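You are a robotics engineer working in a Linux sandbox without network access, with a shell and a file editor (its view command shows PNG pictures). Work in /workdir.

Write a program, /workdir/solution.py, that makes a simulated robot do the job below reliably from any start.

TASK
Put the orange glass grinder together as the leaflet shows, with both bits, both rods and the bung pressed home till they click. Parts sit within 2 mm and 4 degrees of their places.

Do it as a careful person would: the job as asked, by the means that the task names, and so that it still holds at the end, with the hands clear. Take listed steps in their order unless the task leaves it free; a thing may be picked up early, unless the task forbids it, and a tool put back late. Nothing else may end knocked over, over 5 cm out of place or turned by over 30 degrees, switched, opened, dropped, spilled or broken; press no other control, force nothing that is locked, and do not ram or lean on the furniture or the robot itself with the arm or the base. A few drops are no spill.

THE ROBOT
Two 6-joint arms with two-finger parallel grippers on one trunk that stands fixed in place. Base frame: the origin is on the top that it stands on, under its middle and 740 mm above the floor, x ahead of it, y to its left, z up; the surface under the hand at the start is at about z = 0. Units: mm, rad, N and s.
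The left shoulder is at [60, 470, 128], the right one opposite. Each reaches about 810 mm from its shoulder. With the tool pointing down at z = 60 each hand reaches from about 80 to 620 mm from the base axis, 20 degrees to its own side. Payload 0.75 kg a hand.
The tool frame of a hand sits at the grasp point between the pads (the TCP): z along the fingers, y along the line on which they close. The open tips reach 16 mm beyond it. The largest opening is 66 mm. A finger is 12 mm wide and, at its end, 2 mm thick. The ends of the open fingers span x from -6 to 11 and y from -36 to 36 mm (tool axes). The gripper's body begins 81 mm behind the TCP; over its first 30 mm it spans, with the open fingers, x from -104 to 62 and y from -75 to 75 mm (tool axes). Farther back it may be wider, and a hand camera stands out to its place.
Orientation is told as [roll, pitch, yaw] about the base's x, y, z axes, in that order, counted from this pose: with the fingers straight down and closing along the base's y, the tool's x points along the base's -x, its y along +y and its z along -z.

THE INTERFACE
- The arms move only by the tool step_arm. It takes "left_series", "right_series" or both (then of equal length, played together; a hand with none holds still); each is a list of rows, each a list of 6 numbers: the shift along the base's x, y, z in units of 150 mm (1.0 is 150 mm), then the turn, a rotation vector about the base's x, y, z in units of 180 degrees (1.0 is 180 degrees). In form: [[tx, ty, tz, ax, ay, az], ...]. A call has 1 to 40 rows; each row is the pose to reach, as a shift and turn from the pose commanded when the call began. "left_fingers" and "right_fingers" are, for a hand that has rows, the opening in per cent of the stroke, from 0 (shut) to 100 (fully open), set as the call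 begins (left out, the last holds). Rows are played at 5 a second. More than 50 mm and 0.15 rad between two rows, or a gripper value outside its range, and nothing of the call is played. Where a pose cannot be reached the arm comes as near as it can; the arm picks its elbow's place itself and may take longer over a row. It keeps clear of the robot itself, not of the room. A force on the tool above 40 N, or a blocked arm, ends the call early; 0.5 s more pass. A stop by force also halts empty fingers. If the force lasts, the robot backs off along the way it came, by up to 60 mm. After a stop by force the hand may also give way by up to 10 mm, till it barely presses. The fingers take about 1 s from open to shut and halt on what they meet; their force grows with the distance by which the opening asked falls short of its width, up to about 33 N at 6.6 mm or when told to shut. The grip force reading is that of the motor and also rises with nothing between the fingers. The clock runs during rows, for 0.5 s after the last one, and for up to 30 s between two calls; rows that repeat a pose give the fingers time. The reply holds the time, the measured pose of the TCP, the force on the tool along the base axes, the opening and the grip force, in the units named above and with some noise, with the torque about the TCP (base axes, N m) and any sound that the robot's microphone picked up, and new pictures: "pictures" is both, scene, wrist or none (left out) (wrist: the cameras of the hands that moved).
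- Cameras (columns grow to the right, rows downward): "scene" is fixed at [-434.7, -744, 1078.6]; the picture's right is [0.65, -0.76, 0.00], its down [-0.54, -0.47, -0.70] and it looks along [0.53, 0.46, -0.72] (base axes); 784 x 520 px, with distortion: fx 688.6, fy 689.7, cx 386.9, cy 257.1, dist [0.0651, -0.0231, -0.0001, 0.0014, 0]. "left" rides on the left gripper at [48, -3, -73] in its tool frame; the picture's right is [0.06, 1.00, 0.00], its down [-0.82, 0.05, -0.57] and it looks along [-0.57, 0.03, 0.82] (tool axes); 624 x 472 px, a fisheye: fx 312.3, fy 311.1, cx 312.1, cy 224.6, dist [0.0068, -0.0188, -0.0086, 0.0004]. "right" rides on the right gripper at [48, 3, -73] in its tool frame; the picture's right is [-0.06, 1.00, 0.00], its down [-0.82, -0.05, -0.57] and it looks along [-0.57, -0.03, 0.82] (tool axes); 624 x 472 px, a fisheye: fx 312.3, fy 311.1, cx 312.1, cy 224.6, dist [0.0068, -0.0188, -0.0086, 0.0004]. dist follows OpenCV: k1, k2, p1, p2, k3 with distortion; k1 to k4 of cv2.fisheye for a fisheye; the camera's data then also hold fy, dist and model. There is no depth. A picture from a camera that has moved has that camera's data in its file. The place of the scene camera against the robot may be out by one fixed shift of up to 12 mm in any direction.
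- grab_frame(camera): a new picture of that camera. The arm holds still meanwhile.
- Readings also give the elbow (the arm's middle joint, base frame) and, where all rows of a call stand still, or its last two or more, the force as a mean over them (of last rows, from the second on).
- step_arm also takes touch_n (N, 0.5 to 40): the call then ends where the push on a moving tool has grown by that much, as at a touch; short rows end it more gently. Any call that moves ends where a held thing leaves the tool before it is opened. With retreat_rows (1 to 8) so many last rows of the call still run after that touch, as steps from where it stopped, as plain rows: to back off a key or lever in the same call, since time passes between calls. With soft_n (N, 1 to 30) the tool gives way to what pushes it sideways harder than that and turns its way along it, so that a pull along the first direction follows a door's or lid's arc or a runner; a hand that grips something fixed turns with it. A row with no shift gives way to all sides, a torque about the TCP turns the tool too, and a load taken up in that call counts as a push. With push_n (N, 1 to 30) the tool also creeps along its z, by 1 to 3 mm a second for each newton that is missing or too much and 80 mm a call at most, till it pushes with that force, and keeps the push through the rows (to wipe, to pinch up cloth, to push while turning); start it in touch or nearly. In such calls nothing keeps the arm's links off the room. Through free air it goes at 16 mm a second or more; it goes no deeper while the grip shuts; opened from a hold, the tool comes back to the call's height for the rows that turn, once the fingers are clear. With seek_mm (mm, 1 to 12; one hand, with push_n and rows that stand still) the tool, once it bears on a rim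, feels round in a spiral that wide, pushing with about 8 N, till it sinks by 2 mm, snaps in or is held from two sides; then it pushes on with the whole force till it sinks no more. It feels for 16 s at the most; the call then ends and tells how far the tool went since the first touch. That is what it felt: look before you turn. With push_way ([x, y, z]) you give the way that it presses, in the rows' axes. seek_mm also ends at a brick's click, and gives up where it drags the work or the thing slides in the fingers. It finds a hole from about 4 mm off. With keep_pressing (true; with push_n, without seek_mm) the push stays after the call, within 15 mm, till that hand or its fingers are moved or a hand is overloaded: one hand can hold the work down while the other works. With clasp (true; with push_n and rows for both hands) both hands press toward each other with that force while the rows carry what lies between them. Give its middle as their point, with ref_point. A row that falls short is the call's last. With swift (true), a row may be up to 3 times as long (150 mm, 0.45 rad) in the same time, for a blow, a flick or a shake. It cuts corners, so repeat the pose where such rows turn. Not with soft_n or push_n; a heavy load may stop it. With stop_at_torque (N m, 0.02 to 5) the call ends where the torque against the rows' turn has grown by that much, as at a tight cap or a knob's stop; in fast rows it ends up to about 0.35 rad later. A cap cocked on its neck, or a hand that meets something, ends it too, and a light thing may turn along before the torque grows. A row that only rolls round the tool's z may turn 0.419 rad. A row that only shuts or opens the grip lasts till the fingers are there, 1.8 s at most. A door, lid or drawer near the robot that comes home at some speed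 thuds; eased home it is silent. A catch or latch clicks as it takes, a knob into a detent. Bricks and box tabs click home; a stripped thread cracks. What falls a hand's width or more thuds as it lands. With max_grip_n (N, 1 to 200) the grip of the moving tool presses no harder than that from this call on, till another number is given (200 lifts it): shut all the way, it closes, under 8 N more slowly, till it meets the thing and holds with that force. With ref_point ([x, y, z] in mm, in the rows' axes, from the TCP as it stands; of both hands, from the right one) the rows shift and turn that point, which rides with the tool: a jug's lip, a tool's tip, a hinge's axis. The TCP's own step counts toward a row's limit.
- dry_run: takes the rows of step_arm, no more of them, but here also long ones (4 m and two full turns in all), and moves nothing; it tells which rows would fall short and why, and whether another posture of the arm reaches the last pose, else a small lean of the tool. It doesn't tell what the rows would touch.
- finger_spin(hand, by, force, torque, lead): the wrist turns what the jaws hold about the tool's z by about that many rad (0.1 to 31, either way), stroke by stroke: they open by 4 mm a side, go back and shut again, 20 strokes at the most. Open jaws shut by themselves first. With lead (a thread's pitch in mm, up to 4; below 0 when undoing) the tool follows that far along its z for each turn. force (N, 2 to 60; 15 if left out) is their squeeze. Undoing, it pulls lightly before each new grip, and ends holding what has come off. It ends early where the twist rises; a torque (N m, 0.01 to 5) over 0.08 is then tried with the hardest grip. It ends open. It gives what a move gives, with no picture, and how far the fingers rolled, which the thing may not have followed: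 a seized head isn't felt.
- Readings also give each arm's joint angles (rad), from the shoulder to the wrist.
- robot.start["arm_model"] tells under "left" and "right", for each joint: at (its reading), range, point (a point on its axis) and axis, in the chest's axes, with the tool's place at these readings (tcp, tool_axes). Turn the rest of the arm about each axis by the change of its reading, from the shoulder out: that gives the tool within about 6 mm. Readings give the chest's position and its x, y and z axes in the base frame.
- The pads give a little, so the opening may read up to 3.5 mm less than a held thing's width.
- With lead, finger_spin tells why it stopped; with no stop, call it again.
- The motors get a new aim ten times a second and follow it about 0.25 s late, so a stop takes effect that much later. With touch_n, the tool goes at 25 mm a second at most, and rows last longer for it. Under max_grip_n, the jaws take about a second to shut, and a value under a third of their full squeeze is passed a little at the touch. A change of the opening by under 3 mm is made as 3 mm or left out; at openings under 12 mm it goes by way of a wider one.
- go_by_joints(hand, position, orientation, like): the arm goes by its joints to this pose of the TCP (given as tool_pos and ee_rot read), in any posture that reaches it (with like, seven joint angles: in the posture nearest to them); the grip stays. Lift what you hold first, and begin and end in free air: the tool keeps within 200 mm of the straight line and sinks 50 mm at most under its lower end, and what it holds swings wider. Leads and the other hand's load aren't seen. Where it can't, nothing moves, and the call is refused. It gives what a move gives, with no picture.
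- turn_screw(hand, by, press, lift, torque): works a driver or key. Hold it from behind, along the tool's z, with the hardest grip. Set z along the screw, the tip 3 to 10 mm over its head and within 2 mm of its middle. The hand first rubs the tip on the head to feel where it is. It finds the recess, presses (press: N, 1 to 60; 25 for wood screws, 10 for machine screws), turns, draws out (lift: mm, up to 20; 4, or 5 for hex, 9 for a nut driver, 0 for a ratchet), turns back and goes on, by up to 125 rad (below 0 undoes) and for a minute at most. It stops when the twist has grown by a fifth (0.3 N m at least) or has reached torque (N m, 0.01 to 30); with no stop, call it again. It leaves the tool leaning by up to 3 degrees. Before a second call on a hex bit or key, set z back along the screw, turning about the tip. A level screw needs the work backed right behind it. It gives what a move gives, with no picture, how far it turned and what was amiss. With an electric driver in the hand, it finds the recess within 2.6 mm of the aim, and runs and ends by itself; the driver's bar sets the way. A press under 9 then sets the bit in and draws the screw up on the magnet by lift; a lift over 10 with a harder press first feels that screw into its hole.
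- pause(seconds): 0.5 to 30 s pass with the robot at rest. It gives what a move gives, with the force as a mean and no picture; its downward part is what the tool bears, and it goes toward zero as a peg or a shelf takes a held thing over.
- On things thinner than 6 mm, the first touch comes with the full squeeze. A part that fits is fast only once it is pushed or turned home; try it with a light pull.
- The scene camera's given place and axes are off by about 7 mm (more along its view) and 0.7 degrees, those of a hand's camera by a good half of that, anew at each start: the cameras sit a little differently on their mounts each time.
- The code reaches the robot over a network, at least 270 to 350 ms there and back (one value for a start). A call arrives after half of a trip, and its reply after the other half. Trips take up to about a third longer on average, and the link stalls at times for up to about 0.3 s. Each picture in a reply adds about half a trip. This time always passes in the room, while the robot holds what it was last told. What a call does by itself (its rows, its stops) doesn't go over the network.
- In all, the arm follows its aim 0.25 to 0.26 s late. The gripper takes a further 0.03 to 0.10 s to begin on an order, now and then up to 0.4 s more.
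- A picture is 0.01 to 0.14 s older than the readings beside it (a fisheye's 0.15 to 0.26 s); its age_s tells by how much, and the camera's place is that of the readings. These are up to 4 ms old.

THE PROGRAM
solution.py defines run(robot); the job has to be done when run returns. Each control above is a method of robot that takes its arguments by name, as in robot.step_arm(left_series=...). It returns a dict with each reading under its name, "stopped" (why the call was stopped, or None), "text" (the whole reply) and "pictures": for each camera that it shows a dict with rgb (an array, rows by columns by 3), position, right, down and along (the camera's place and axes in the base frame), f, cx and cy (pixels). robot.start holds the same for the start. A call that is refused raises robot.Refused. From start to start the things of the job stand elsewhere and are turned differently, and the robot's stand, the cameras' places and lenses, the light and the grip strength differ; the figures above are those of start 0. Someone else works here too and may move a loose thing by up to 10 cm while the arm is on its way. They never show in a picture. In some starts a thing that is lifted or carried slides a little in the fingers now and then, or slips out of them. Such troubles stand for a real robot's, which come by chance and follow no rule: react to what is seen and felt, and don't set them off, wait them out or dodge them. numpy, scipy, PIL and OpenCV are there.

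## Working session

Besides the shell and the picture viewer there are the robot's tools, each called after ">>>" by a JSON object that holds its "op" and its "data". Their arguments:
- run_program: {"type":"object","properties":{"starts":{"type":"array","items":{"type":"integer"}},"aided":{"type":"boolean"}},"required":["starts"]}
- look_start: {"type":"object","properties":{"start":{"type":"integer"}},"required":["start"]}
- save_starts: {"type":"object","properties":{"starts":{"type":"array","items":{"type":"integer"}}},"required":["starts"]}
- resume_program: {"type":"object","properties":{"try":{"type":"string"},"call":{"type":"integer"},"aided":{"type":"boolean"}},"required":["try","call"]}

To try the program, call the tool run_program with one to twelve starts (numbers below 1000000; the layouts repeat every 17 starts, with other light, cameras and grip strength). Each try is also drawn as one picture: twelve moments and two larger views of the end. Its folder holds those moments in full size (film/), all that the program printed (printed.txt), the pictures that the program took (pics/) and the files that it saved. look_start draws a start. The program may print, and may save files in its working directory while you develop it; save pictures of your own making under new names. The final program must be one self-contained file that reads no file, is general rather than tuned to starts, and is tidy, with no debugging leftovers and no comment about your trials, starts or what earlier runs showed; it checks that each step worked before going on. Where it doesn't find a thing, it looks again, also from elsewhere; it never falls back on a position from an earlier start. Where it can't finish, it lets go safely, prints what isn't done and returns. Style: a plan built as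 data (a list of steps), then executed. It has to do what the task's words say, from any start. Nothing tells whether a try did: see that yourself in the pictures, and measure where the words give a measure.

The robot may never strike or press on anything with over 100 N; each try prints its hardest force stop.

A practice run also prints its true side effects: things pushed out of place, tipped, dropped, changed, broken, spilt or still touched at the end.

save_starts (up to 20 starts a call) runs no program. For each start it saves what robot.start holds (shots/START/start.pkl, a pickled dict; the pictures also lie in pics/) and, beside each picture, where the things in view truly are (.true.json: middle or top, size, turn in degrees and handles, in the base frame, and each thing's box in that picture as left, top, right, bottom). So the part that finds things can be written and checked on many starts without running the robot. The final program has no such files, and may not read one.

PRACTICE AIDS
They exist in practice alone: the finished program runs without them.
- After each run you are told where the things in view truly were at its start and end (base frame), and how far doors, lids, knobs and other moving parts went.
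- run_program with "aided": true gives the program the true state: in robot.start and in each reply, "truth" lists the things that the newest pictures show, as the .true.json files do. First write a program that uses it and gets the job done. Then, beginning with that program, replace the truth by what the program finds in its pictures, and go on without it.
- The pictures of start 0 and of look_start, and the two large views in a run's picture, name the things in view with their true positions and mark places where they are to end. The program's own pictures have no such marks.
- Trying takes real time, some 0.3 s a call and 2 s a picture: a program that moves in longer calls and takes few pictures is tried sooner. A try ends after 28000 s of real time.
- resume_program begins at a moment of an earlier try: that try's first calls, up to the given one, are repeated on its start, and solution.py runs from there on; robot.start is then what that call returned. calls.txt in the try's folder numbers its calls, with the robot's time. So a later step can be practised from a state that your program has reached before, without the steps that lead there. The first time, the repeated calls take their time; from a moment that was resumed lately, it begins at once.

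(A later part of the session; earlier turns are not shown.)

>>> {"op": "run_program", "data": {"starts": [2,4,6,8,9], "aided": true}}

```text
start 2: the program ran to its end; ended at 1217 s after 533 calls; force stops 0; side effects: none; picture: runs/040_start2/film.png
truly, at the start (base frame, mm): grinder motor base middle [194.0, -37.0, 63.0], turned -91.0 degrees; grinder water pan middle [144.0, 277.0, 13.0], turned -91.0 degrees; grinder work grid middle [139.0, -283.0, 12.0], turned -20.0 degrees; wick sponge middle [283.0, -161.0, 23.0], turned -172.0 degrees; splash shield middle [343.0, 319.0, 69.0], turned -84.0 degrees; large grinding bit middle [381.0, -130.0, 11.0], turned -25.0 degrees; small grinding bit middle [313.0, -421.0, 15.0], turned 36.0 degrees; filler bung middle [99.0, 83.0, 10.0], turned 7.0 degrees; shield rod middle [356.0, 200.0, 42.0], turned -84.0 degrees; shield rod middle [361.0, 150.0, 42.0], turned -84.0 degrees; draining stand middle [352.0, 240.0, 16.0], turned -84.0 degrees; grinder leaflet middle [550.0, -119.0, 133.0], turned -93.0 degrees
truly, at the end (base frame, mm): grinder motor base middle [194.0, -37.0, 63.0], turned -91.0 degrees; grinder water pan middle [179.0, -37.0, 85.0], turned -92.0 degrees; grinder work grid middle [179.0, -38.0, 103.0], turned -92.0 degrees; wick sponge middle [216.0, -39.0, 99.0], turned -92.0 degrees; splash shield middle [343.0, 319.0, 69.0], turned -84.0 degrees; large grinding bit middle [199.0, -38.0, 105.0], turned -82.0 degrees; small grinding bit middle [205.0, -16.0, 110.0], turned -31.0 degrees; filler bung middle [138.0, -73.0, 100.0], turned -27.0 degrees; shield rod middle [356.0, 200.0, 42.0], turned -84.0 degrees; shield rod middle [361.0, 150.0, 42.0], turned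 -84.0 degrees; draining stand middle [352.0, 240.0, 16.0], turned -84.0 degrees
[251] sponge: DROPPED at [ 0. 34.  0.]
[254] sponge: let fall
[330] large bit: DROPPED at [ 1. 67.  0.]
[333] large bit: let fall
[423] small bit: DROPPED at [ 1. 37.  0.]
[426] small bit: let fall
[448] small bit: can't get a close look at the small bit
[465] small bit: can't get a close look at the small bit
[467] small bit: no way to take hold of it
[490] small bit: no way to take hold of it
[512] small bit: can't get a close look at the small bit
[532] small bit: can't get a close look at the small bit
[533] not done: small bit, first rod, second rod, shield

start 4: the program ran to its end; ended at 2023 s after 453 calls; force stops 0; side effects: none; picture: runs/040_start4/film.png
truly, at the start (base frame, mm): grinder motor base middle [315.0, -50.0, 63.0], turned -90.0 degrees; grinder water pan middle [148.0, 245.0, 13.0], turned 124.0 degrees; grinder work grid middle [56.0, -153.0, 12.0], turned 39.0 degrees; wick sponge middle [305.0, -191.0, 23.0], turned -154.0 degrees; splash shield middle [499.0, 311.0, 69.0], turned -75.0 degrees; large grinding bit middle [437.0, -308.0, 11.0], turned 71.0 degrees; small grinding bit middle [234.0, -249.0, 15.0], turned -123.0 degrees; filler bung middle [229.0, 74.0, 10.0], turned -65.0 degrees; shield rod middle [529.0, 195.0, 42.0], turned -75.0 degrees; shield rod middle [541.0, 146.0, 42.0], turned -75.0 degrees; grinder leaflet middle [597.0, -214.0, 133.0], turned -93.0 degrees; draining stand middle [519.0, 233.0, 16.0], turned -75.0 degrees
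truly, at the end (base frame, mm): grinder motor base middle [315.0, -50.0, 63.0], turned -90.0 degrees; grinder water pan middle [300.0, -50.0, 85.0], turned -90.0 degrees; grinder work grid middle [286.0, 152.0, 13.0], turned 98.0 degrees; wick sponge middle [305.0, -191.0, 23.0], turned -154.0 degrees; splash shield middle [499.0, 311.0, 69.0], turned -75.0 degrees; large grinding bit middle [437.0, -308.0, 11.0], turned 71.0 degrees; small grinding bit middle [234.0, -249.0, 15.0], turned -123.0 degrees; filler bung middle [228.0, 108.0, 10.0], turned 169.0 degrees; shield rod middle [529.0, 195.0, 42.0], turned -75.0 degrees; shield rod middle [541.0, 146.0, 42.0], turned -75.0 degrees
[113] grid: DROPPED at [ 60. 105.   0.]
[116] grid: let fall
[179] grid: can't find the grid
[238] grid: can't find the grid
[275] grid: can't get a close look at the grid
[334] grid: can't find the grid
[394] grid: can't find the grid
[453] grid: can't find the grid
[453] not done: grid, bung, sponge, large bit, small bit, first rod, second rod, shield

start 6: the program ran to its end; ended at 1631 s after 834 calls; force stops 0; side effects: none; picture: runs/040_start6/film.png
truly, at the start (base frame, mm): grinder motor base middle [252.0, -98.0, 63.0], turned -6.0 degrees; grinder water pan middle [157.0, 198.0, 13.0], turned -95.0 degrees; grinder work grid middle [323.0, -408.0, 12.0], turned -128.0 degrees; wick sponge middle [382.0, -87.0, 23.0], turned -9.0 degrees; splash shield middle [319.0, 344.0, 69.0], turned -88.0 degrees; large grinding bit middle [151.0, -267.0, 11.0], turned 116.0 degrees; small grinding bit middle [395.0, -205.0, 15.0], turned -44.0 degrees; filler bung middle [401.0, -34.0, 10.0], turned 37.0 degrees; shield rod middle [324.0,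 224.0, 42.0], turned -88.0 degrees; shield rod middle [326.0, 174.0, 42.0], turned -88.0 degrees; grinder leaflet middle [565.0, -228.0, 133.0], turned -101.0 degrees; draining stand middle [322.0, 264.0, 16.0], turned -88.0 degrees
truly, at the end (base frame, mm): grinder motor base middle [252.0, -98.0, 63.0], turned -6.0 degrees; grinder water pan middle [250.0, -113.0, 85.0], turned -6.0 degrees; grinder work grid middle [249.0, -113.0, 103.0], turned -6.0 degrees; wick sponge middle [253.0, -76.0, 99.0], turned -6.0 degrees; splash shield middle [318.0, 347.0, 69.0], turned -88.0 degrees; large grinding bit middle [252.0, -93.0, 105.0], turned 61.0 degrees; small grinding bit middle [252.0, -93.0, 131.0], turned -28.0 degrees; filler bung middle [281.0, -157.0, 101.0], turned -168.0 degrees; shield rod middle [89.0, -51.0, 7.0], turned -62.0 degrees; shield rod middle [319.0, -27.0, 96.0], turned -80.0 degrees; draining stand middle [320.0, 267.0, 16.0], turned -88.0 degrees; grinder leaflet middle [565.0, -228.0, 133.0], turned -101.0 degrees
[186] bung: DROPPED at [ 2. 46.  0.]
[189] bung: let fall
[215] bung: stopped in row 8 (right hand): the held thing left the tool; the commanded pose is now the measured one
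[289] bung: it didn't click
[346] bung: lost sight of it on the way down
[468] sponge: DROPPED at [ 1. 58.  0.]
[471] sponge: let fall
[551] large bit: DROPPED at [ 2. 63.  1.]
[554] large bit: let fall
[814] second rod: DROPPED at [ 4. 67.  1.]
[817] second rod: let fall
[823] second rod: no way to take hold of it
[825] second rod: no way to take hold of it
[827] second rod: no way to take hold of it
[829] second rod: no way to take hold of it
[831] second rod: no way to take hold of it
[833] second rod: no way to take hold of it
[834] not done: second rod, shield

start 8: the program ran to its end; ended at 2524 s after 1147 calls; force stops 0; side effects: none; picture: runs/040_start8/film.png
truly, at the start (base frame, mm): grinder motor base middle [398.0, 32.0, 63.0], turned 98.0 degrees; grinder water pan middle [126.0, 191.0, 13.0], turned -42.0 degrees; grinder work grid middle [247.0, -233.0, 12.0], turned 176.0 degrees; wick sponge middle [408.0, -338.0, 23.0], turned -93.0 degrees; splash shield middle [451.0, 451.0, 69.0], turned -86.0 degrees; large grinding bit middle [158.0, -92.0, 11.0], turned -19.0 degrees; small grinding bit middle [264.0, -84.0, 15.0], turned 25.0 degrees; filler bung middle [262.0, 1.0, 10.0], turned -127.0 degrees; shield rod middle [459.0, 332.0, 42.0], turned -86.0 degrees; shield rod middle [463.0, 282.0, 42.0], turned -86.0 degrees; draining stand middle [457.0, 372.0, 16.0], turned -86.0 degrees; grinder leaflet middle [652.0, 22.0, 133.0], turned -87.0 degrees
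truly, at the end (base frame, mm): grinder motor base middle [398.0, 33.0, 63.0], turned 98.0 degrees; grinder water pan middle [413.0, 35.0, 85.0], turned 98.0 degrees; grinder work grid middle [413.0, 35.0, 103.0], turned 98.0 degrees; wick sponge middle [376.0, 30.0, 99.0], turned 98.0 degrees; splash shield middle [450.0, 452.0, 69.0], turned -87.0 degrees; large grinding bit middle [393.0, 32.0, 105.0], turned 74.0 degrees; small grinding bit middle [393.0, 32.0, 131.0], turned 98.0 degrees; filler bung middle [447.0, 76.0, 101.0], turned 58.0 degrees; shield rod middle [457.0, 332.0, 42.0], turned -87.0 degrees; shield rod middle [333.0, 84.0, 99.0], turned -148.0 degrees; draining stand middle [455.0, 372.0, 16.0], turned -87.0 degrees
[53] pan: DROPPED at [68. 83.  0.]
[56] pan: let fall
[214] grid: it doesn't sit right
[313] bung: DROPPED at [ 2. 37.  1.]
[316] bung: let fall
[550] sponge: it didn't go in
[686] large bit: DROPPED at [ 1. 63.  0.]
[689] large bit: let fall
[920] first rod: DROPPED at [ 2. 69.  0.]
[923] first rod: let fall
[931] first rod: lost sight of it on the way down
[1012] first rod: can't get a close look at the first rod
[1032] first rod: lost sight of it on the way down
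[1060] first rod: can't get a close look at the first rod
[1088] first rod: no way to take hold of it
[1147] first rod: can't find the first rod
[1147] not done: first rod, second rod, shield

start 9: the program ran to its end; ended at 1460 s after 406 calls; force stops 0; side effects: none; picture: runs/040_start9/film.png
truly, at the start (base frame, mm): grinder motor base middle [343.0, -50.0, 63.0], turned -83.0 degrees; grinder water pan middle [229.0, 180.0, 13.0], turned -39.0 degrees; grinder work grid middle [281.0, -254.0, 12.0], turned -76.0 degrees; wick sponge middle [472.0, -182.0, 23.0], turned 41.0 degrees; splash shield middle [432.0, 352.0, 69.0], turned -92.0 degrees; large grinding bit middle [226.0, -361.0, 11.0], turned -9.0 degrees; small grinding bit middle [119.0, -243.0, 15.0], turned -85.0 degrees; filler bung middle [368.0, 389.0, 10.0], turned -51.0 degrees; shield rod middle [428.0, 232.0, 42.0], turned -92.0 degrees; shield rod middle [426.0, 182.0, 42.0], turned -92.0 degrees; draining stand middle [429.0, 272.0, 16.0], turned -92.0 degrees; grinder leaflet middle [654.0, -215.0, 133.0], turned -90.0 degrees
truly, at the end (base frame, mm): grinder motor base middle [343.0, -50.0, 63.0], turned -83.0 degrees; grinder water pan middle [507.0, 1.0, 30.0], turned -88.0 degrees; grinder work grid middle [281.0, -254.0, 12.0], turned -76.0 degrees; wick sponge middle [472.0, -182.0, 23.0], turned 41.0 degrees; splash shield middle [432.0, 352.0, 69.0], turned -92.0 degrees; large grinding bit middle [226.0, -361.0, 11.0], turned -9.0 degrees; small grinding bit middle [119.0, -243.0, 15.0], turned -85.0 degrees; filler bung middle [368.0, 389.0, 10.0], turned -51.0 degrees; shield rod middle [428.0, 232.0, 42.0], turned -92.0 degrees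; shield rod middle [426.0, 182.0, 42.0], turned -92.0 degrees; draining stand middle [429.0, 272.0, 16.0], turned -92.0 degrees
[44] pan: DROPPED at [96. 81.  1.]
[47] pan: let fall
[111] pan: can't find the pan
[170] pan: can't find the pan
[230] pan: can't find the pan
[290] pan: can't find the pan
[347] pan: can't find the pan
[406] pan: can't find the pan
[406] not done: pan, grid, bung, sponge, large bit, small bit, first rod, second rod, shield
```

```bash
cd /workdir/dev; wc -l p*.py; cat mk.sh mkfinal.sh; cat p00_head.py p10_shape.py p15_parts.py
```

```text
    73 p00_head.py
   154 p10_shape.py
   174 p15_parts.py
   262 p20_picture.py
    42 p30_hand.py
   157 p40_arm.py
   134 p50_belief.py
   267 p55_view.py
   111 p60_room.py
   274 p70_rig.py
   141 p75_grips.py
   489 p80_job.py
     9 prof.py
  2287 total
#!/bin/bash
cd /workdir/dev; cat p[0-9][0-9]_*.py "$@" > /workdir/solution.py
#!/bin/bash
cd /workdir/dev; cat p[0-9][0-9]_*.py | grep -v '#D$' > /workdir/solution.py
python3 -m py_compile /workdir/solution.py && wc /workdir/solution.py
import collections
import contextlib
import functools
import itertools
import re

import cv2
import numpy as np
from scipy.ndimage import gaussian_filter1d
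from scipy.spatial.transform import Rotation

DEG = np.pi / 180
EX, EY, EZ = np.eye(3)
HANDS = ("left", "right")


# ------------------------------------------------------------------ geometry

def turn(vector):
    """Rotation matrix of a rotation vector."""
    return cv2.Rodrigues(np.asarray(vector, float))[0]


def frame(position=(0, 0, 0), rotation=None):
    T = np.eye(4)
    T[:3, 3] = position
    if rotation is not None:
        T[:3, :3] = rotation
    return T


def inverse(T):
    return frame(-T[:3, :3].T @ T[:3, 3], T[:3, :3].T)


def apply(T, points):
    return np.asarray(points, float) @ T[:3, :3].T + T[:3, 3]


def nudge(T, d):
    """T shifted by d[:3] and turned by d[3:], both in its own axes."""
    return T @ frame(d[:3], turn(d[3:]))


def offset(A, B):
    """The d for which nudge(A, d) is B."""
    T = inverse(A) @ B
    return np.r_[T[:3, 3], Rotation.from_matrix(T[:3, :3]).as_rotvec()]


def skew(v):
    return np.array([[0, -v[2], v[1]], [v[2], 0, -v[0]], [-v[1], v[0], 0.0]])


def riding(T):
    """Matrix that turns a nudge of a frame into the nudge of a frame riding on it at T."""
    R = T[:3, :3].T
    return np.block([[R, -R @ skew(T[:3, 3])], [np.zeros((3, 3)), R]])


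def unit(v):
    v = np.asarray(v, float)
    return v / np.maximum(np.linalg.norm(v, axis=-1, keepdims=True), 1e-12)


def angle_between(a, b):
    return float(np.arccos(np.clip(unit(a) @ unit(b), -1, 1)))


def spread(*sigmas):
    """Covariance of a pose from three sigmas in mm and three in degrees."""
    return np.diag(np.square(np.array(sigmas) * [1, 1, 1, DEG, DEG, DEG]))


# ------------------------------------------------------------------ shapes

# Colours of lit tops, by what factors they may look darker or lighter, and how much their tint varies.
COLOURS = dict(table=(75, 114, 110, 0.4, 1.5, 1), orange=(166, 90, 52, 0.35, 1.5, 1), white=(160, 160, 145, 0.48, 1.8, 1),
               black=(30, 31, 29, 0.0, 2.67, 1), grey=(100, 100, 90, 0.5, 2.5, 1), grit=(115, 120, 105, 0.3, 2.1, 1.1),
               red=(124, 36, 29, 0.3, 1.7, 1.6), yellow=(161, 145, 47, 0.35, 1.6, 1.1), brass=(130, 103, 38, 0.45, 2, 1.6),
               olive=(52, 60, 22, 0.5, 2.6, 1.6), steel=(85, 90, 82, 0.4, 2.2, 1.2), wood=(136, 116, 82, 0.45, 1.6, 1),
               hole=(21, 20, 12, 0.0, 2.5, 2.5))
NAMES, DARK = list(COLOURS), 15.0
TONES = np.log(np.array([c[:3] for c in COLOURS.values()]) + DARK)
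SHINY = ["olive", "steel", "grit"]


class Shape:
    """A rigid thing made of boxes and upright cylinders, with sample points on its edges."""

    def __init__(self, pitch):
        self.pitch, self.period = pitch, 0
        self.boxes, self.posts, self.limbs, self.panes = [], [], [], []
        self.points, self.tangents, self.inward = np.zeros((3, 0, 3))
        self.trust = np.zeros(0)

    def edge(self, points, tangents, trust, inward=(0, 0, 0)):
        self.points = np.vstack([self.points, points])
        self.tangents = np.vstack([self.tangents, np.broadcast_to(tangents, points.shape)])
        self.inward = np.vstack([self.inward, np.broadcast_to(inward, points.shape)])
        self.trust = np.r_[self.trust, np.broadcast_to(trust, len(points))]

    def stations(self, length):
        n = max(1, int(length / self.pitch + 0.43))
        return (np.arange(n) + 0.5) / n

    def line(self, a, b, trust=1.0):
        a, b = np.array(a, float), np.array(b, float)
        self.edge(a + np.outer(self.stations(np.linalg.norm(b - a)), b - a), unit(b - a), trust)

    def ring(self, x, y, z, r, trust=1.0):
        a = 2 * np.pi * self.stations(2 * np.pi * r * max(1, self.pitch / 1.5))
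        c, s = np.cos(a), np.sin(a)
        self.edge(np.c_[x + r * c, y + r * s, z + 0 * a], np.c_[-s, c, 0 * a], trust)

    def box(self, xs, ys, zs, colour, trust=1.0, foot=0.0):
        xs, ys = sorted(xs), sorted(ys)
        self.boxes.append(np.r_[xs[0], ys[0], zs[0], xs[1], ys[1], zs[1], NAMES.index(colour)])
        corners = [(xs[0], ys[0]), (xs[1], ys[0]), (xs[1], ys[1]), (xs[0], ys[1])]
        for a, b in zip(corners, corners[1:] + corners[:1]):
            if trust:
                self.line(a + (zs[1],), b + (zs[1],), trust)
                self.line(a + (zs[0],), a + (zs[1],), trust)
            if foot:
                self.line(a + (zs[0],), b + (zs[0],), foot)

    def post(self, x, y, r, zs, colour, trust=1.0, foot=0.0, side=None):
        self.posts.append(np.r_[x, y, r, zs, NAMES.index(colour)])
        side = trust if side is None else side
        if trust:
            self.ring(x, y, zs[1], r, trust)
        if foot:
            self.ring(x, y, zs[0], r, foot)
        if side:
            for s in self.stations((zs[1] - zs[0]) * max(1, self.pitch / 1.5)):
                self.limbs.append((x, y, zs[0] + s * (zs[1] - zs[0]), r, side))

    def hole(self, x, y, r, z, trust=1.0):
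        self.post(x, y, r, (z - 0.3, z + 0.01), "hole", trust, side=0)

    def spot(self, x, y, z, half, trust):
        """A dark square printed on a light top."""
        for way in (EX, EY, -EX, -EY):
            self.edge(np.array([[x, y, z]]) + half * way, np.cross(EZ, way), trust, -way)

    def loaded(self, load):
        """This shape together with others, given as (shape, shift) pairs."""
        whole = Shape(self.pitch)
        for shape, (x, y, z) in [(self, (0, 0, 0))] + load:
            whole.boxes += [b + [x, y, z, x, y, z, 0] for b in shape.boxes]
            whole.posts += [p + [x, y, 0, z, z, 0] for p in shape.posts]
            whole.limbs += [np.add(limb, [x, y, z, 0, 0]) for limb in shape.limbs]
            whole.edge(shape.points + (x, y, z), shape.tangents, shape.trust, shape.inward)
        return whole if load else self

    def samples(self, eye):
        """Edge points as seen from eye: places, tangents, the way into printed squares, weights."""
        points, tangents, inward, trust = [self.points], [self.tangents], [self.inward], [self.trust]
        if self.limbs:
            limbs = np.array(self.limbs)
            to_eye = eye[:2] - limbs[:, :2]
            ratio = limbs[:, 3] / np.maximum(np.linalg.norm(to_eye, axis=1), 1e-6)
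            for sign in (1, -1):
                a = np.arctan2(to_eye[:, 1], to_eye[:, 0]) + sign * np.arccos(np.minimum(ratio, 1))
                points.append(limbs[:, :3] + limbs[:, 3:4] * np.c_[np.cos(a), np.sin(a), 0 * a])
                tangents.append(np.tile(EZ, (len(a), 1)))
                inward.append(np.zeros((len(a), 3)))
                trust.append(limbs[:, 4] * (ratio < 0.6))
        return [np.concatenate(v) for v in (points, tangents, inward, trust)]

    def bounds(self):
        """The lowest and the highest corner of a box round the thing."""
        corners = [b[i:i + 3] for b in self.boxes + self.panes for i in (0, 3)]
        corners += [np.r_[p[:2] + sign * p[2], p[4 if sign > 0 else 3]] for p in self.posts for sign in (-1, 1)]
        return np.min(corners or self.points, 0), np.max(corners or self.points, 0)

    def distance(self, points):
        """How far the points lie outside the thing."""
        best = np.full(len(points), np.inf)
        gaps = [np.maximum(b[:3] - points, points - b[3:6]) for b in self.boxes + self.panes]
        gaps += [np.c_[np.hypot(*(points[:, :2] - p[:2]).T) - p[2], np.maximum(p[3] - points[:, 2], points[:, 2] - p[4])]
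                 for p in self.posts]
        for gap in gaps:
            best = np.minimum(best, np.linalg.norm(np.maximum(gap, 0), axis=1) + np.minimum(gap.max(1), 0))
        return best

    def cast(self, eye, rays, shrink=0.0):
        """First hits of rays from eye: distances, normals, colour numbers."""
        n = len(rays)
        rays = np.where(np.abs(rays) < 1e-9, 1e-9, rays)
        best, normal, colour = np.full(n, np.inf), np.zeros((n, 3)), np.zeros(n, int)
        for b in self.boxes:
            t0, t1 = (b[:3] + shrink - eye) / rays, (b[3:6] - shrink - eye) / rays
            near = np.minimum(t0, t1)
            t = near.max(1)
            hit = (t < np.maximum(t0, t1).min(1)) & (t > 0) & (t < best)
            best[hit], colour[hit] = t[hit], b[6]
            normal[hit] = -np.sign(rays[hit]) * (near[hit] == t[hit, None])
        flat = np.sum(rays[:, :2] ** 2, 1)
        for p in self.posts:
            o = eye[:2] - p[:2]
            mid = -(rays[:, :2] @ o) / flat
            square = mid ** 2 - (o @ o - (p[2] - shrink) ** 2) / flat
            half = np.sqrt(np.maximum(square, 0))
            t0, t1 = (p[3] + shrink - eye[2]) / rays[:, 2], (p[4] - shrink - eye[2]) / rays[:, 2]
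            t = np.maximum(mid - half, np.minimum(t0, t1))
            hit = (square > 0) & (t < np.minimum(mid + half, np.maximum(t0, t1))) & (t > 0) & (t < best)
            best[hit], colour[hit] = t[hit], p[5]
            wall = np.c_[(o + t[hit, None] * rays[hit, :2]) / p[2], np.zeros(hit.sum())]
            normal[hit] = np.where((t == mid - half)[hit, None], wall, -np.sign(rays[hit, 2:]) * EZ)
        return best, normal, colour


def cast_all(bodies, rays, shrink=0.0):
    """First hits of camera rays on (shape, pose in the camera) pairs; a miss has the table's colour."""
    n = len(rays)
    best, normal, colour = np.full(n, np.inf), np.zeros((n, 3)), np.zeros(n, int)
    for shape, T in bodies:
        low, high = shape.bounds
        middle = apply(T, (low + high) / 2)
        near = np.flatnonzero(middle @ middle - np.maximum(rays @ middle, 0) ** 2 < np.sum((high - low + 2 - 2 * shrink) ** 2) / 4)
        if len(near):
            t, normals, colours = shape.cast(inverse(T)[:3, 3], rays[near] @ T[:3, :3], shrink)
            hit = t < best[near]
            best[near[hit]], normal[near[hit]], colour[near[hit]] = t[hit], normals[hit] @ T[:3, :3].T, colours[hit]
    return best, normal, colour


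# ------------------------------------------------------------------ the things of the job

TOP, STAND_TOP = 72.0, 18.0  # heights of the motor base's top and of the stand
LEDGE, PLATE = 19.0, 6.6  # height of the pan's ledges, thickness of the grid
SHAFT, SOCKET_X, SOCKET_Y = (0, 5), 60, 78


def base_shape():
    s = Shape(4.0)
    s.box((-84.7, 84.7), (-94.8, 94.8), (5, TOP), "orange", foot=0.3)
    for k in (1, -1):
        s.box((k * 69, k * 75.8), (-30, 0), (TOP, TOP + 5.9), "orange", foot=0.5)
        s.box((-15, 15), (k * 69 - 15, k * 75.8 - 15), (TOP, TOP + 5.9), "orange", foot=0.5)
        s.hole(k * SOCKET_X, SOCKET_Y, 5.65, TOP)
    s.post(*SHAFT, 5.95, (TOP, TOP + 21.5), "steel", foot=0.5)
    s.post(*SHAFT, 4, (TOP, TOP + 52.5), "steel", trust=0.3, side=1)
    return s


def pan_shape():
    s = Shape(3.0)
    s.box((-67.9, 67.9), (-67.9, 67.9), (0, 3.6), "black", trust=0, foot=0.3)
    for k in (1, -1):
        s.box((k * 65.15, k * 67.9), (-67.9, 67.9), (0, 25.3), "black")
        s.box((-67.9, 67.9), (k * 65.15, k * 67.9), (0, 25.3), "black")
        s.box((k * 59.3, k * 65.15), (-65.15, 65.15), (3.6, LEDGE - 0.5), "black", foot=0.5)
        s.line((-65, k * 65.15, 3.6), (65, k * 65.15, 3.6), 0.5)
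    s.post(0, 20, 9.4, (3.6, 16), "black", foot=0.5)
    s.hole(0, 20, 7.1, 16)
    return s


def grid_shape():
    s = Shape(3.0)
    s.box((-64.2, 64.2), (-64.2, 9.4), (0, PLATE), "white", foot=0.3)
    s.box((-64.2, 64.2), (44.6, 64.2), (0, PLATE), "white", foot=0.3)
    for k in (1, -1):
        s.box((k * 10.6, k * 64.2), (9.4, 30.4), (0, PLATE), "white", foot=0.3)
        s.box((k * 13.6, k * 64.2), (30.4, 44.6), (0, PLATE), "white", foot=0.3)
        s.box((k * 59.6, k * 62.8), (-44.8, 44.8), (PLATE, 22.5), "white")
    s.hole(36, -40, 5.95, PLATE)
    s.period = 9
    for i, j in itertools.product(range(-6, 7), repeat=2):
        if not (abs(i) <= 1 <= j <= 5 or abs(i) == 2 and 3 <= j <= 5 or 3 <= i <= 5 and -5 <= j <= -4):
            s.spot(s.period * i, s.period * j, PLATE + 0.18, 2.95, 0.5)
    return s


def sponge_shape():
    s = Shape(1.5)
    s.box((-12, 12), (-5.2, 5.2), (0, 46), "yellow", trust=0.5, foot=0.5)
    s.box((-13, 13), (-6.5, 6.5), (1.5, 44.5), "yellow", foot=1)
    return s


def bung_shape():
    s = Shape(1.5)
    s.post(0, 0, 4.1, (0, 2.3), "red", trust=0, foot=0.3)
    s.post(0, 0, 5.4, (2.3, 7), "red", foot=1, side=0.5)
    s.post(0, 0, 11, (7, 17.4), "red", foot=1)
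    s.post(0, 0, 9.7, (17.4, 19), "red", trust=0.5, side=0)
    return s


def large_bit_shape():
    s = Shape(1.5)
    s.post(0, 0, 9.45, (0, 2), "olive", trust=0.3, foot=1, side=1)
    s.post(0, 0, 9.45, (2, 16.8), "grit")
    s.post(0, 0, 9.45, (16.8, 22), "olive")
    s.post(0, 0, 4.3, (-0.01, 22.01), "hole", foot=1, side=0)
    return s


def small_bit_shape():
    s = Shape(1.5)
    s.post(0, 0, 7.05, (0, 14), "olive", foot=1)
    s.post(0, 0, 4.3, (-0.01, 1), "hole", trust=0, foot=1)
    s.post(0, 0, 2.9, (15.9, 28.6), "grit", foot=0.5)
    return s


def rod_shape():
    s = Shape(1.5)
    s.post(0, 0, 5, (1.5, 14), "steel", trust=0, foot=0.3, side=1)
    s.post(0, 0, 3.5, (0, 1.5), "steel", trust=0, foot=0.3)
    s.post(0, 0, 7.95, (14, 24), "black", foot=1)
    s.post(0, 0, 4.97, (24, 71.5), "steel", trust=0, foot=0.5, side=1)
    s.post(0, 0, 3.3, (71.5, 75), "steel", trust=0.5, side=0)
    return s


def shield_shape():
    s = Shape(2.0)
    for k in (1, -1):
        s.post(k * SOCKET_X, 0, 8.7, (0, 36), "black", foot=1)
        s.hole(k * SOCKET_X, 0, 5.4, 36, trust=0.3)
    s.box((-51.9, 51.9), (-2.5, 2.5), (95, 102), "black", foot=1)
    s.panes.append(np.array([-52, -2, 0, 52, 2, 96]))
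    return s


def stand_shape():
    s = Shape(3.0)
    s.box((-169.6, 169.6), (-29.8, 29.8), (0, STAND_TOP - 0.4), "wood", foot=0.3)
    for x in (40, 90, 140):
        s.hole(x, 0, 5.9, STAND_TOP - 0.3)
    for x in (-140, -20):
        s.post(x, 0, 4.5, (STAND_TOP, 32), "wood", trust=0.3)
    return s


def leaflet_shape():
    """The sheet and its prop, in the axes of the leaning sheet."""
    s = Shape(8.0)
    s.box((-210, 210), (-0.5, 0), (0, 297), "white", trust=0)
    s.line((-210, -0.5, 0), (210, -0.5, 0))
    for x in (-210, 210):
        s.line((x, -0.5, 0), (x, -0.5, 110))
    s.box((71.5, 132), (-0.6, -0.5), (10.5, 77.5), "orange", trust=1, foot=1)
    s.box((78, 126), (-0.7, -0.6), (14, 62), "grey", trust=0)
    s.panes.append(np.array([-210, 0, -90, 210, 170, 297]))
    return s


def fixed_shape():
    """The robot's mast and the feet of its arms."""
    s = Shape(50)
    s.post(0, 0, 60, (0, 70), "black", trust=0)
    s.post(0, 0, 40, (0, 1000), "black", trust=0)
    for side in (1, -1):
        s.post(60, side * 470, 115, (0, 30), "black", trust=0)
        s.post(60, side * 470, 86, (0, 190), "black", trust=0)
    return s


def resting(shape, axis, angle):
    """The pose in which the shape lies on a level top when tipped by that many degrees."""
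    R = turn(axis * angle * DEG)
    return frame((0, 0, -min(shape.points @ R[2])), R)


class Kind:
    """What is known of a thing: its shape, its telling colours, how often it repeats round its axis
    (0 if round), and the ways in which it can lie besides upright: axis, angle, and odds against upright."""

    def __init__(self, shape, colours, repeats, tipped=(), upright=np.eye(4), marked=None):
        self.shape, self.colours, self.repeats = shape, colours, repeats
        self.rests = [upright] + [resting(shape, axis, angle) for axis, angle, _ in tipped]
        self.odds = [1] + [odds for *_, odds in tipped]
        self.middle, self.size = np.mean(shape.bounds, 0), np.ptp(shape.bounds, axis=0)
        self.marked = self.middle if marked is None else marked  # the middle of its largest spot of colour
        self.turns = np.array([frame(rotation=turn(EZ * a)) for a in np.linspace(0, 2 * np.pi, repeats or 24, endpoint=False)])


YELLOWS = ["yellow", "brass", "olive"]
ROD = Kind(rod_shape(), ["steel", "black"], 0, [(EX, 93.5, 1)])
KINDS = {
    "base": Kind(base_shape(), ["orange"], 1),
    "stand": Kind(stand_shape(), ["wood"], 1),
    "pan": Kind(pan_shape(), ["black"], 1),
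    "grid": Kind(grid_shape(), ["white"], 1),
    "leaflet": Kind(leaflet_shape(), ["white"], 1, upright=frame((0, 0, 10), turn(-31 * DEG * EX))),
    "shield": Kind(shield_shape(), ["black"], 2, [(EX, 94, 1)], marked=(0, 0, 98.5)),
    "sponge": Kind(sponge_shape(), YELLOWS, 2, [(EX, 90, 0.9), (EY, 90, 0.9)]),
    "large bit": Kind(large_bit_shape(), YELLOWS, 0, [(EX, 90, 0.9), (EX, 180, 0.85)]),
    "small bit": Kind(small_bit_shape(), YELLOWS, 0, [(EX, 90, 0.9)]),
    "bung": Kind(bung_shape(), ["red"], 0, [(EX, 46, 0.9), (EX, 90, 1), (EX, 180, 1.03)]),
    "first rod": ROD,
    "second rod": ROD,
}
ON_STAND = {"first rod": (90, 0, 4), "second rod": (40, 0, 4), "shield": (-80, 0, STAND_TOP)}
FIXED = fixed_shape()
```

```bash
cd /workdir/dev; cat p20_picture.py p30_hand.py
```

```text
# ------------------------------------------------------------------ pictures


class Picture:
    """One picture of a fisheye camera with its lens; `clear` marks the pixels that show the room."""

    def __init__(self, data, gain=1.0):
        self.rgb, self.maps = (np.asarray(data["rgb"]) * np.float32(gain)).astype(np.float32), {}
        self.focal, self.centre = np.array([data["f"], data["fy"]]), np.array([data["cx"], data["cy"]])
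        self.dist, self.up = data["dist"], np.array([data[axis][2] for axis in ("right", "down", "along")])
        v, u = np.indices(self.rgb.shape[:2])
        self.clear = np.pad(np.hypot(u - self.centre[0], v - self.centre[1])[3:-3, 3:-3] < 0.98 * self.focal[0], 3).astype(np.uint8)

    def bend(self, t):
        k, s = self.dist, t * t
        return t * (1 + s * (k[0] + s * (k[1] + s * (k[2] + s * k[3]))))

    def project(self, P):
        r = np.maximum(np.hypot(P[..., 0], P[..., 1]), 1e-9)
        return P[..., :2] * (self.bend(np.minimum(np.arctan2(r, P[..., 2]), 1.5)) / r)[..., None] * self.focal + self.centre

    def rays(self, pixels):
        m = (np.asarray(pixels, float) - self.centre) / self.focal
        r = np.maximum(np.linalg.norm(m, axis=-1, keepdims=True), 1e-9)
        t = np.minimum(r, 1.4)
        for _ in range(6):
            t = np.minimum(t + r - self.bend(t), 1.5)
        return np.concatenate([m / r * np.sin(t), np.cos(t)], -1)

    def lit(self, colours, normals):
        """The colours that faces with these normals show: brass looks olive unless it faces up."""
        return np.where((colours == NAMES.index("olive")) & (normals @ self.up > 0.6), NAMES.index("brass"), colours)

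    def cells(self, pixels):
        rows, columns = self.clear.shape
        return np.clip(pixels[..., 1] + 0.5, 0, rows - 1).astype(int), np.clip(pixels[..., 0] + 0.5, 0, columns - 1).astype(int)

    def shows(self, pixels):
        return self.clear[self.cells(pixels)] > 0

    def likeness(self, colour):
        """How much each pixel looks like that colour, from 0 to 1."""
        if colour not in self.maps:
            *rgb, darkest, lightest, play = COLOURS[colour]
            seen = cv2.GaussianBlur(self.rgb, (3, 3), 0.7)
            level = np.clip(seen @ np.ones(3, np.float32) / sum(rgb), darkest, lightest)
            miss = np.log((seen + DARK) / (level[..., None] * np.float32(rgb) + DARK))
            redder, yellower = 1 / 0.15 / play, 1 / 0.2 / play
            miss = np.square(miss @ np.float32([[redder, 0, 2], [-redder, yellower, 2], [0, -yellower, 2]])) @ np.ones(3, np.float32)
            self.maps[colour] = 1 / (1 + miss ** 2)
        return self.maps[colour]

    def colours(self, pixels):
        pixels = pixels.astype(np.float32)
        return cv2.remap(self.rgb, pixels[..., 0], pixels[..., 1], cv2.INTER_CUBIC, borderMode=cv2.BORDER_REPLICATE)


class Outline:
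    """The edges of a body that a picture should show, and the edges found near them.

    Steel may show with any contrast, and hardly at all where it mirrors the table that it lies on.
    Away from the bare table, a crease or any shiny face may show with any contrast; in a hand,
    either side of an edge may lie in shadow.
    """

    WEIGH = np.eye(3) - 0.4 / 3

    def __init__(self, picture, shape, T, others, parent):
        self.picture = picture
        points, tangents, inward, trust = shape.samples(inverse(T)[:3, 3])
        P = apply(T, points)
        pixels = picture.project(P)
        along = (picture.project(P + 0.1 * tangents @ T[:3, :3].T) - pixels) / 0.1
        normals = unit(along) @ np.array([[0, 1], [-1, 0]])
        index = np.flatnonzero((trust > 0) & picture.shows(pixels))
        bodies = [(shape, T)] + others
        depth = cast_all(bodies, unit(P[index]), 0.2)[0]
        index = index[depth > np.linalg.norm(P[index], axis=1) - 0.3]
        sides = []
        for sign in (-1, 1):
            t, normal, colour = cast_all(bodies, picture.rays(pixels[index] + sign * 1.3 * normals[index]))
            shade = np.where(np.isinf(t), 0, np.log(0.6 + 0.4 * np.clip(normal @ picture.up, -0.3, 1)))
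            sides.append((np.minimum(t, 1e4), TONES[picture.lit(colour, normal)] + shade[:, None], colour))
        change = sides[1][1] - sides[0][1]
        into = picture.project(P[index] + inward[index] @ T[:3, :3].T) - pixels[index]
        into = np.sum(into * normals[index], 1)
        printed = np.any(inward[index] != 0, axis=1)
        change[printed] = np.outer(np.sign(into[printed]), TONES[NAMES.index("grey")] - TONES[NAMES.index("white")])
        change = change @ self.WEIGH
        size = np.linalg.norm(change, axis=1)
        apart = np.abs(sides[1][0] - sides[0][0]) > 0.03 * sides[0][0]
        keep = np.where(printed, np.abs(into) > 0.6, (size > 0.08) | apart)
        self.index = index = index[keep]
        self.points, self.normals, self.pixels = points[index], normals[index], pixels[index]
        shadows = np.outer(~printed, (0, -0.35, 0.35) if parent in HANDS else (0,))
        self.ways = unit(change[:, None] + shadows[..., None])[keep] * (size[keep] > 0.08)[:, None, None]
        self.size = size[keep]
        shiny = np.isin([sides[0][2], sides[1][2]], [NAMES.index(c) for c in (SHINY if parent else ["steel"])]).any(0)
        unsure = shiny | (sides[0][2] == sides[1][2]) & ~printed & (parent is not None)
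        self.least = np.where((unsure | (size <= 0.08))[keep], 0.6, 0.25)[:, None]
        length = np.linalg.norm(along[index], axis=1) * min(shape.pitch, 3.0)
        mirrored = (shiny & (np.minimum(sides[0][2], sides[1][2]) == NAMES.index("table")))[keep] & (parent is None)
        self.weight = trust[index] * np.minimum(1, length / 4) * np.clip(self.size / 0.4, 0.3, 1) * np.where(mirrored, 0.4, 1)
        self.slopes = self.derivative(T)

    def derivative(self, T):
        """Pixels that each point moves across its edge for a nudge of the body."""
        P = apply(T, self.points)
        moves = [self.picture.project(P + 0.05 * T[:3, k]) - self.picture.project(P - 0.05 * T[:3, k]) for k in range(3)]
        shift = np.stack([np.sum(m * self.normals, 1) for m in moves], 1) / 0.1
        return np.c_[shift, np.cross(self.points, shift)]

    def search(self, reach, count=4):
        """Keeps the best edges within reach pixels of each point: their offsets and strengths."""
        steps = np.arange(-np.ceil(reach) - 3, np.ceil(reach) + 3.1, 0.5)
        spots = self.pixels[:, None] + steps[:, None] * self.normals[:, None]
        along = (self.normals @ np.array([[0, -1], [1, 0]]))[:, None]
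        profile = sum(self.picture.colours(spots + k * along) for k in (-1.1, 0, 1.1)) / 3
        slope = gaussian_filter1d(profile, 1.3, axis=1, order=1) * 2
        level = np.maximum(gaussian_filter1d(profile, 4, axis=1), 0) + DARK
        relative = (slope / level) @ self.WEIGH
        signed = np.einsum("nsc,nkc->nsk", relative, self.ways).max(2)
        whole = np.linalg.norm(relative, axis=2)
        strength = np.maximum(signed, 0) / np.maximum(whole, 1e-6)
        strength = self.least + (1 - self.least) * strength ** 2
        strength *= whole ** 2 / (whole ** 2 + (0.025 + 0.04 * self.size[:, None]) ** 2)
        sharp = np.linalg.norm(gaussian_filter1d((np.maximum(profile, 0) / 100) ** 2, 1.3, axis=1, order=1), axis=2)
        a, b, c = sharp[:, :-2], sharp[:, 1:-1], sharp[:, 2:]
        peak = (b > a) & (b >= c) & self.picture.shows(spots[:, 1:-1]) & (np.abs(steps[1:-1]) <= reach)
        where = steps[1:-1] + 0.25 * (a - c) / np.minimum(a - 2 * b + c, -1e-9)
        strength = strength[:, 1:-1] * peak
        best = np.argsort(-strength, axis=1)[:, :count]
        self.found = np.take_along_axis(where, best, 1)
        self.strength = np.take_along_axis(strength, best, 1)

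    def match(self, moved, sigma):
        """For points moved by so many pixels: the gap to the best edge, and how well it agrees."""
        gaps = self.found - moved[..., None]
        merit = self.strength * np.exp(-0.5 * (gaps / sigma) ** 2)
        best = merit.argmax(-1)[..., None]
        return np.take_along_axis(gaps, best, -1)[..., 0], np.take_along_axis(merit, best, -1)[..., 0]


class Fit:
    """A body's pose in the camera, fitted to a picture from a guess with that covariance.

    `info` and `pull` are the normal equations of the picture alone, for a nudge of `pose`;
    `score` is the share of the expected edges that was found, `support` their amount, and
    `merit` that amount less something for those that are missing.
    """

    NOISE = 0.55

    def __init__(self, picture, shape, guess, covariance, others=(), parent=None, slack=None, seed=0):
        self.pose, self.score, self.support, self.merit = guess, 0.0, 0.0, 0.0
        self.info, self.pull = np.zeros((6, 6)), np.zeros(6)
        prior = np.linalg.inv(covariance)
        for stage, sigma in enumerate((1.6, 1.1, 0.7, 0.6)):
            self.outline = o = Outline(picture, shape, self.pose, list(others), parent)
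            if o.weight.sum() < 4:
                return
            d = np.zeros(6)
            if stage == 0:
                if slack:
                    covariance = np.linalg.inv(prior + o.slopes.T @ o.slopes / (len(o.slopes) * slack ** 2) * 3)
                doubt = np.sqrt(np.percentile(np.einsum("ni,ij,nj->n", o.slopes, covariance, o.slopes), 85))
                o.search(np.clip(3 * doubt, 4, 45), 4 if doubt < 4 else 7)
                d = self.explore(o, covariance, doubt, np.random.default_rng(seed))
            else:
                o.search(6 if stage == 1 else 3, 3)
            gone = offset(guess, self.pose)
            for _ in range(6):
                gap, merit = o.match(o.slopes @ d, sigma)
                weighted = o.slopes.T * (o.weight * merit / self.NOISE ** 2)
                self.info, self.pull = weighted @ o.slopes, weighted @ gap
                step = np.linalg.solve(self.info + prior, self.pull - prior @ (gone + d))
                d, self.pull = d + step, self.pull - self.info @ step
            self.pose = nudge(self.pose, d)
        self.each = o.match(o.slopes @ d, 0.9)[1]  #D
        self.support = float(o.weight @ o.match(o.slopes @ d, 0.9)[1])
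        self.score, self.merit = self.support / o.weight.sum(), self.support - 0.3 * o.weight.sum()

    @staticmethod
    def explore(o, covariance, doubt, rng):
        """The best nudge among many drawn from the covariance and then drawn closer together."""
        if doubt < 0.8:
            return np.zeros(6)
        pick = rng.permutation(len(o.weight))[:260]
        slopes, weight = o.slopes[pick], o.weight[pick] / o.weight[pick].sum()
        grid = np.arange(-60, 60.1, 0.5)
        gaps = o.found[pick, None] - grid[:, None]
        root = np.linalg.cholesky(covariance)
        draws = 1.3 * rng.standard_normal((2500 if doubt > 2.5 else 500, 6))
        draws[0] = 0
        sigma, scatter = max(1.5, 0.3 * doubt), 0.5
        for stage in range(7):
            table = np.max(o.strength[pick, None] * np.exp(-0.5 * (gaps / sigma) ** 2), axis=2)
            cells = np.clip(np.rint(draws @ (slopes @ root).T * 2 + 120), 0, 240).astype(int)
            value = table[np.arange(len(pick)), cells] @ weight - 0.002 * np.sum(draws ** 2, 1)
            best = draws[np.argsort(-value)[:max(4, 40 >> stage // 2)]]
            draws = np.vstack([best, np.repeat(best, 800 // len(best), 0)])
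            draws[len(best):] += scatter * rng.standard_normal((len(draws) - len(best), 6)) * rng.random((len(draws) - len(best), 1))
            sigma, scatter = max(1.1, 0.75 * sigma), 0.7 * scatter
        return root @ best[0]



class Patch:
    """Points on a body with their colours, and points just beside it that should lack these colours."""

    SPOTS = np.sin(np.random.default_rng(0).uniform(-1.9, 1.9, (420, 3)))

    def __init__(self, picture, shape, T, others=()):
        self.picture, self.pose = picture, T
        low, high = shape.bounds
        rim = np.clip(0.05 * max(high - low), 2.5, 12)
        rays = unit(apply(T, (low + high) / 2 + self.SPOTS * ((high - low) / 2 + rim)))
        depth, normal, colour = cast_all([(shape, T)], rays)
        beside, colour = np.isinf(depth), picture.lit(colour, normal)
        depth = np.where(beside, cast_all([(shape, T)], rays, -rim)[0], depth)
        behind, _, backdrop = cast_all(others, rays)
        self.own = [NAMES[i] for i in np.unique(colour[~beside]) if np.mean(colour[~beside] == i) > 0.12]
        keep = np.isfinite(depth) & (depth < behind + rim * beside)
        keep &= ~beside | ~np.isin(backdrop, [NAMES.index(c) for c in self.own])
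        self.share = np.sum(keep & ~beside) / max(1, np.sum(~beside))
        self.points = apply(inverse(T), rays[keep] * depth[keep, None])
        self.colour = np.where(beside, -1, colour)[keep]
        self.colour[(self.points[:, 2] > 130) & beside[keep]] = -2
        self.greyish = np.isin(backdrop[keep], [NAMES.index(c) for c in ("white", "black", "steel", "hole")])

    def judge(self, nudges):
        """For each nudge: its merit, how well the colours agree, and the share of the body in view."""
        R = self.pose[:3, :3] @ Rotation.from_rotvec(nudges[:, 3:]).as_matrix()
        P = self.points @ R.transpose(0, 2, 1) + apply(self.pose, nudges[:, :3])[:, None]
        v, u = self.picture.cells(self.picture.project(P.astype(np.float32)))
        shown, fits = self.picture.clear[v, u], np.zeros(u.shape)
        inside, beside = self.colour >= 0, self.colour == -1
        for i in np.unique(self.colour[inside]):
            fits[:, self.colour == i] = self.picture.likeness(NAMES[i])[v[:, self.colour == i], u[:, self.colour == i]]
        for colour in self.own:
            telling = beside & ~self.greyish if colour == "grit" else beside
            fits[:, telling] = np.maximum(fits[:, telling], self.picture.likeness(colour)[v[:, telling], u[:, telling]])
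        good, bad = (fits * shown) @ inside, (fits * shown) @ beside
        merit = (good - 0.45 * (shown @ inside.astype(float))) / (1 + inside.sum()) - 0.5 * bad / (1 + beside.sum())
        agreement = good / (1 + shown @ inside.astype(float)) * (1 - bad / (1 + shown @ beside.astype(float)))
        return merit, agreement, self.share * (shown @ inside.astype(float)) / (1 + inside.sum())

    def rate(self):
        return [float(v[0]) for v in self.judge(np.zeros((1, 6)))]

    def search(self, covariance, rounds=6):
        """The pose of most merit among many drawn from the covariance and then drawn closer together."""
        rng, root = np.random.default_rng(0), np.linalg.cholesky(covariance)
        draws, scatter = 1.3 * rng.standard_normal((300, 6)), 0.6
        draws[0] = 0
        for _ in range(rounds):
            value = self.judge(draws @ root.T)[0] - 0.002 * np.sum(draws ** 2, 1)
            best = draws[np.argsort(-value)[:6]]
            draws = np.vstack([best, np.repeat(best, 18, 0) + scatter * rng.standard_normal((108, 6)) * rng.random((108, 1))])
            scatter *= 0.65
        return nudge(self.pose, root @ best[0])

# ------------------------------------------------------------------ the hand as its camera sees it

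PAD = frame((2.5, 0, 11))  # the spot between the pads that takes hold of a thing, in the tool
# Corners of a finger in tool axes, y counted from the pad: tip (two), back, far edge, knuckle, root.
TIP_NEAR, TIP_FAR, BACK, FAR = (8.04, 0.24, 17.05), (-2.0, -0.2, 15.86), (15.86, 20.33, -25), (-25.55, 6.46, -48)
KNUCKLE = [(17.5, 26, -35), (28, 24, -48), (25.5, 27, -55), (17, 30, -73), (10, 30, -90), (-35, 6, -85), (-29, 7, -56)]


def finger_points(corners, side, opening):
    return (np.array(corners, float) + [0, opening / 2, 0]) * [1, side, 1]


def finger_shape(opening):
    shape = Shape(1.0)
    for side in (1, -1):
        for a, b, start, end, n, inward in ((TIP_NEAR, TIP_FAR, 0.2, 0.8, 5, side * EY), (TIP_NEAR, BACK, 0.08, 0.8, 30, -EX),
                                            (TIP_FAR, FAR, 0.04, 0.85, 40, side * EY)):
            a, b = finger_points([a, b], side, opening)
            shape.edge(a + np.outer(np.linspace(start, end, n), b - a), unit(b - a), 1.0, inward)
    return shape


def camera_mount(pictures, side, opening):
    """Where the camera truly sits on the tool, from where its pictures show the fingers."""
    axes = [[0.06 * side, -0.8167, -0.574], [0.9982, 0.049 * side, 0.0344 * side], [0, -0.575, 0.8181]]
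    drawn = frame((47.6, -3 * side, -73.1), Rotation.from_matrix(axes).as_matrix())
    fits = [Fit(picture, finger_shape(opening), inverse(drawn), spread(3, 3, 5, 0.25, 0.25, 0.25), seed=seed)
            for picture in pictures for seed in range(3)]
    return inverse(max(fits, key=lambda fit: fit.score).pose)


def mask_fingers(picture, mount, opening):
    """Takes the fingers and the gripper's body out of the picture's clear area."""
    covered = np.zeros_like(picture.clear)
    for side in (1, -1):
        corners = finger_points([FAR, TIP_FAR, TIP_NEAR, BACK] + KNUCKLE + [FAR], side, opening)
        path = np.concatenate([np.linspace(a, b, 8) for a, b in zip(corners, corners[1:])])
        cv2.fillPoly(covered, [np.rint(picture.project(apply(inverse(mount), path))).astype(np.int32)], 1)
    covered[425:] = 1
    picture.clear[cv2.dilate(covered, cv2.getStructuringElement(cv2.MORPH_ELLIPSE, (7, 7))) > 0] = 0
```

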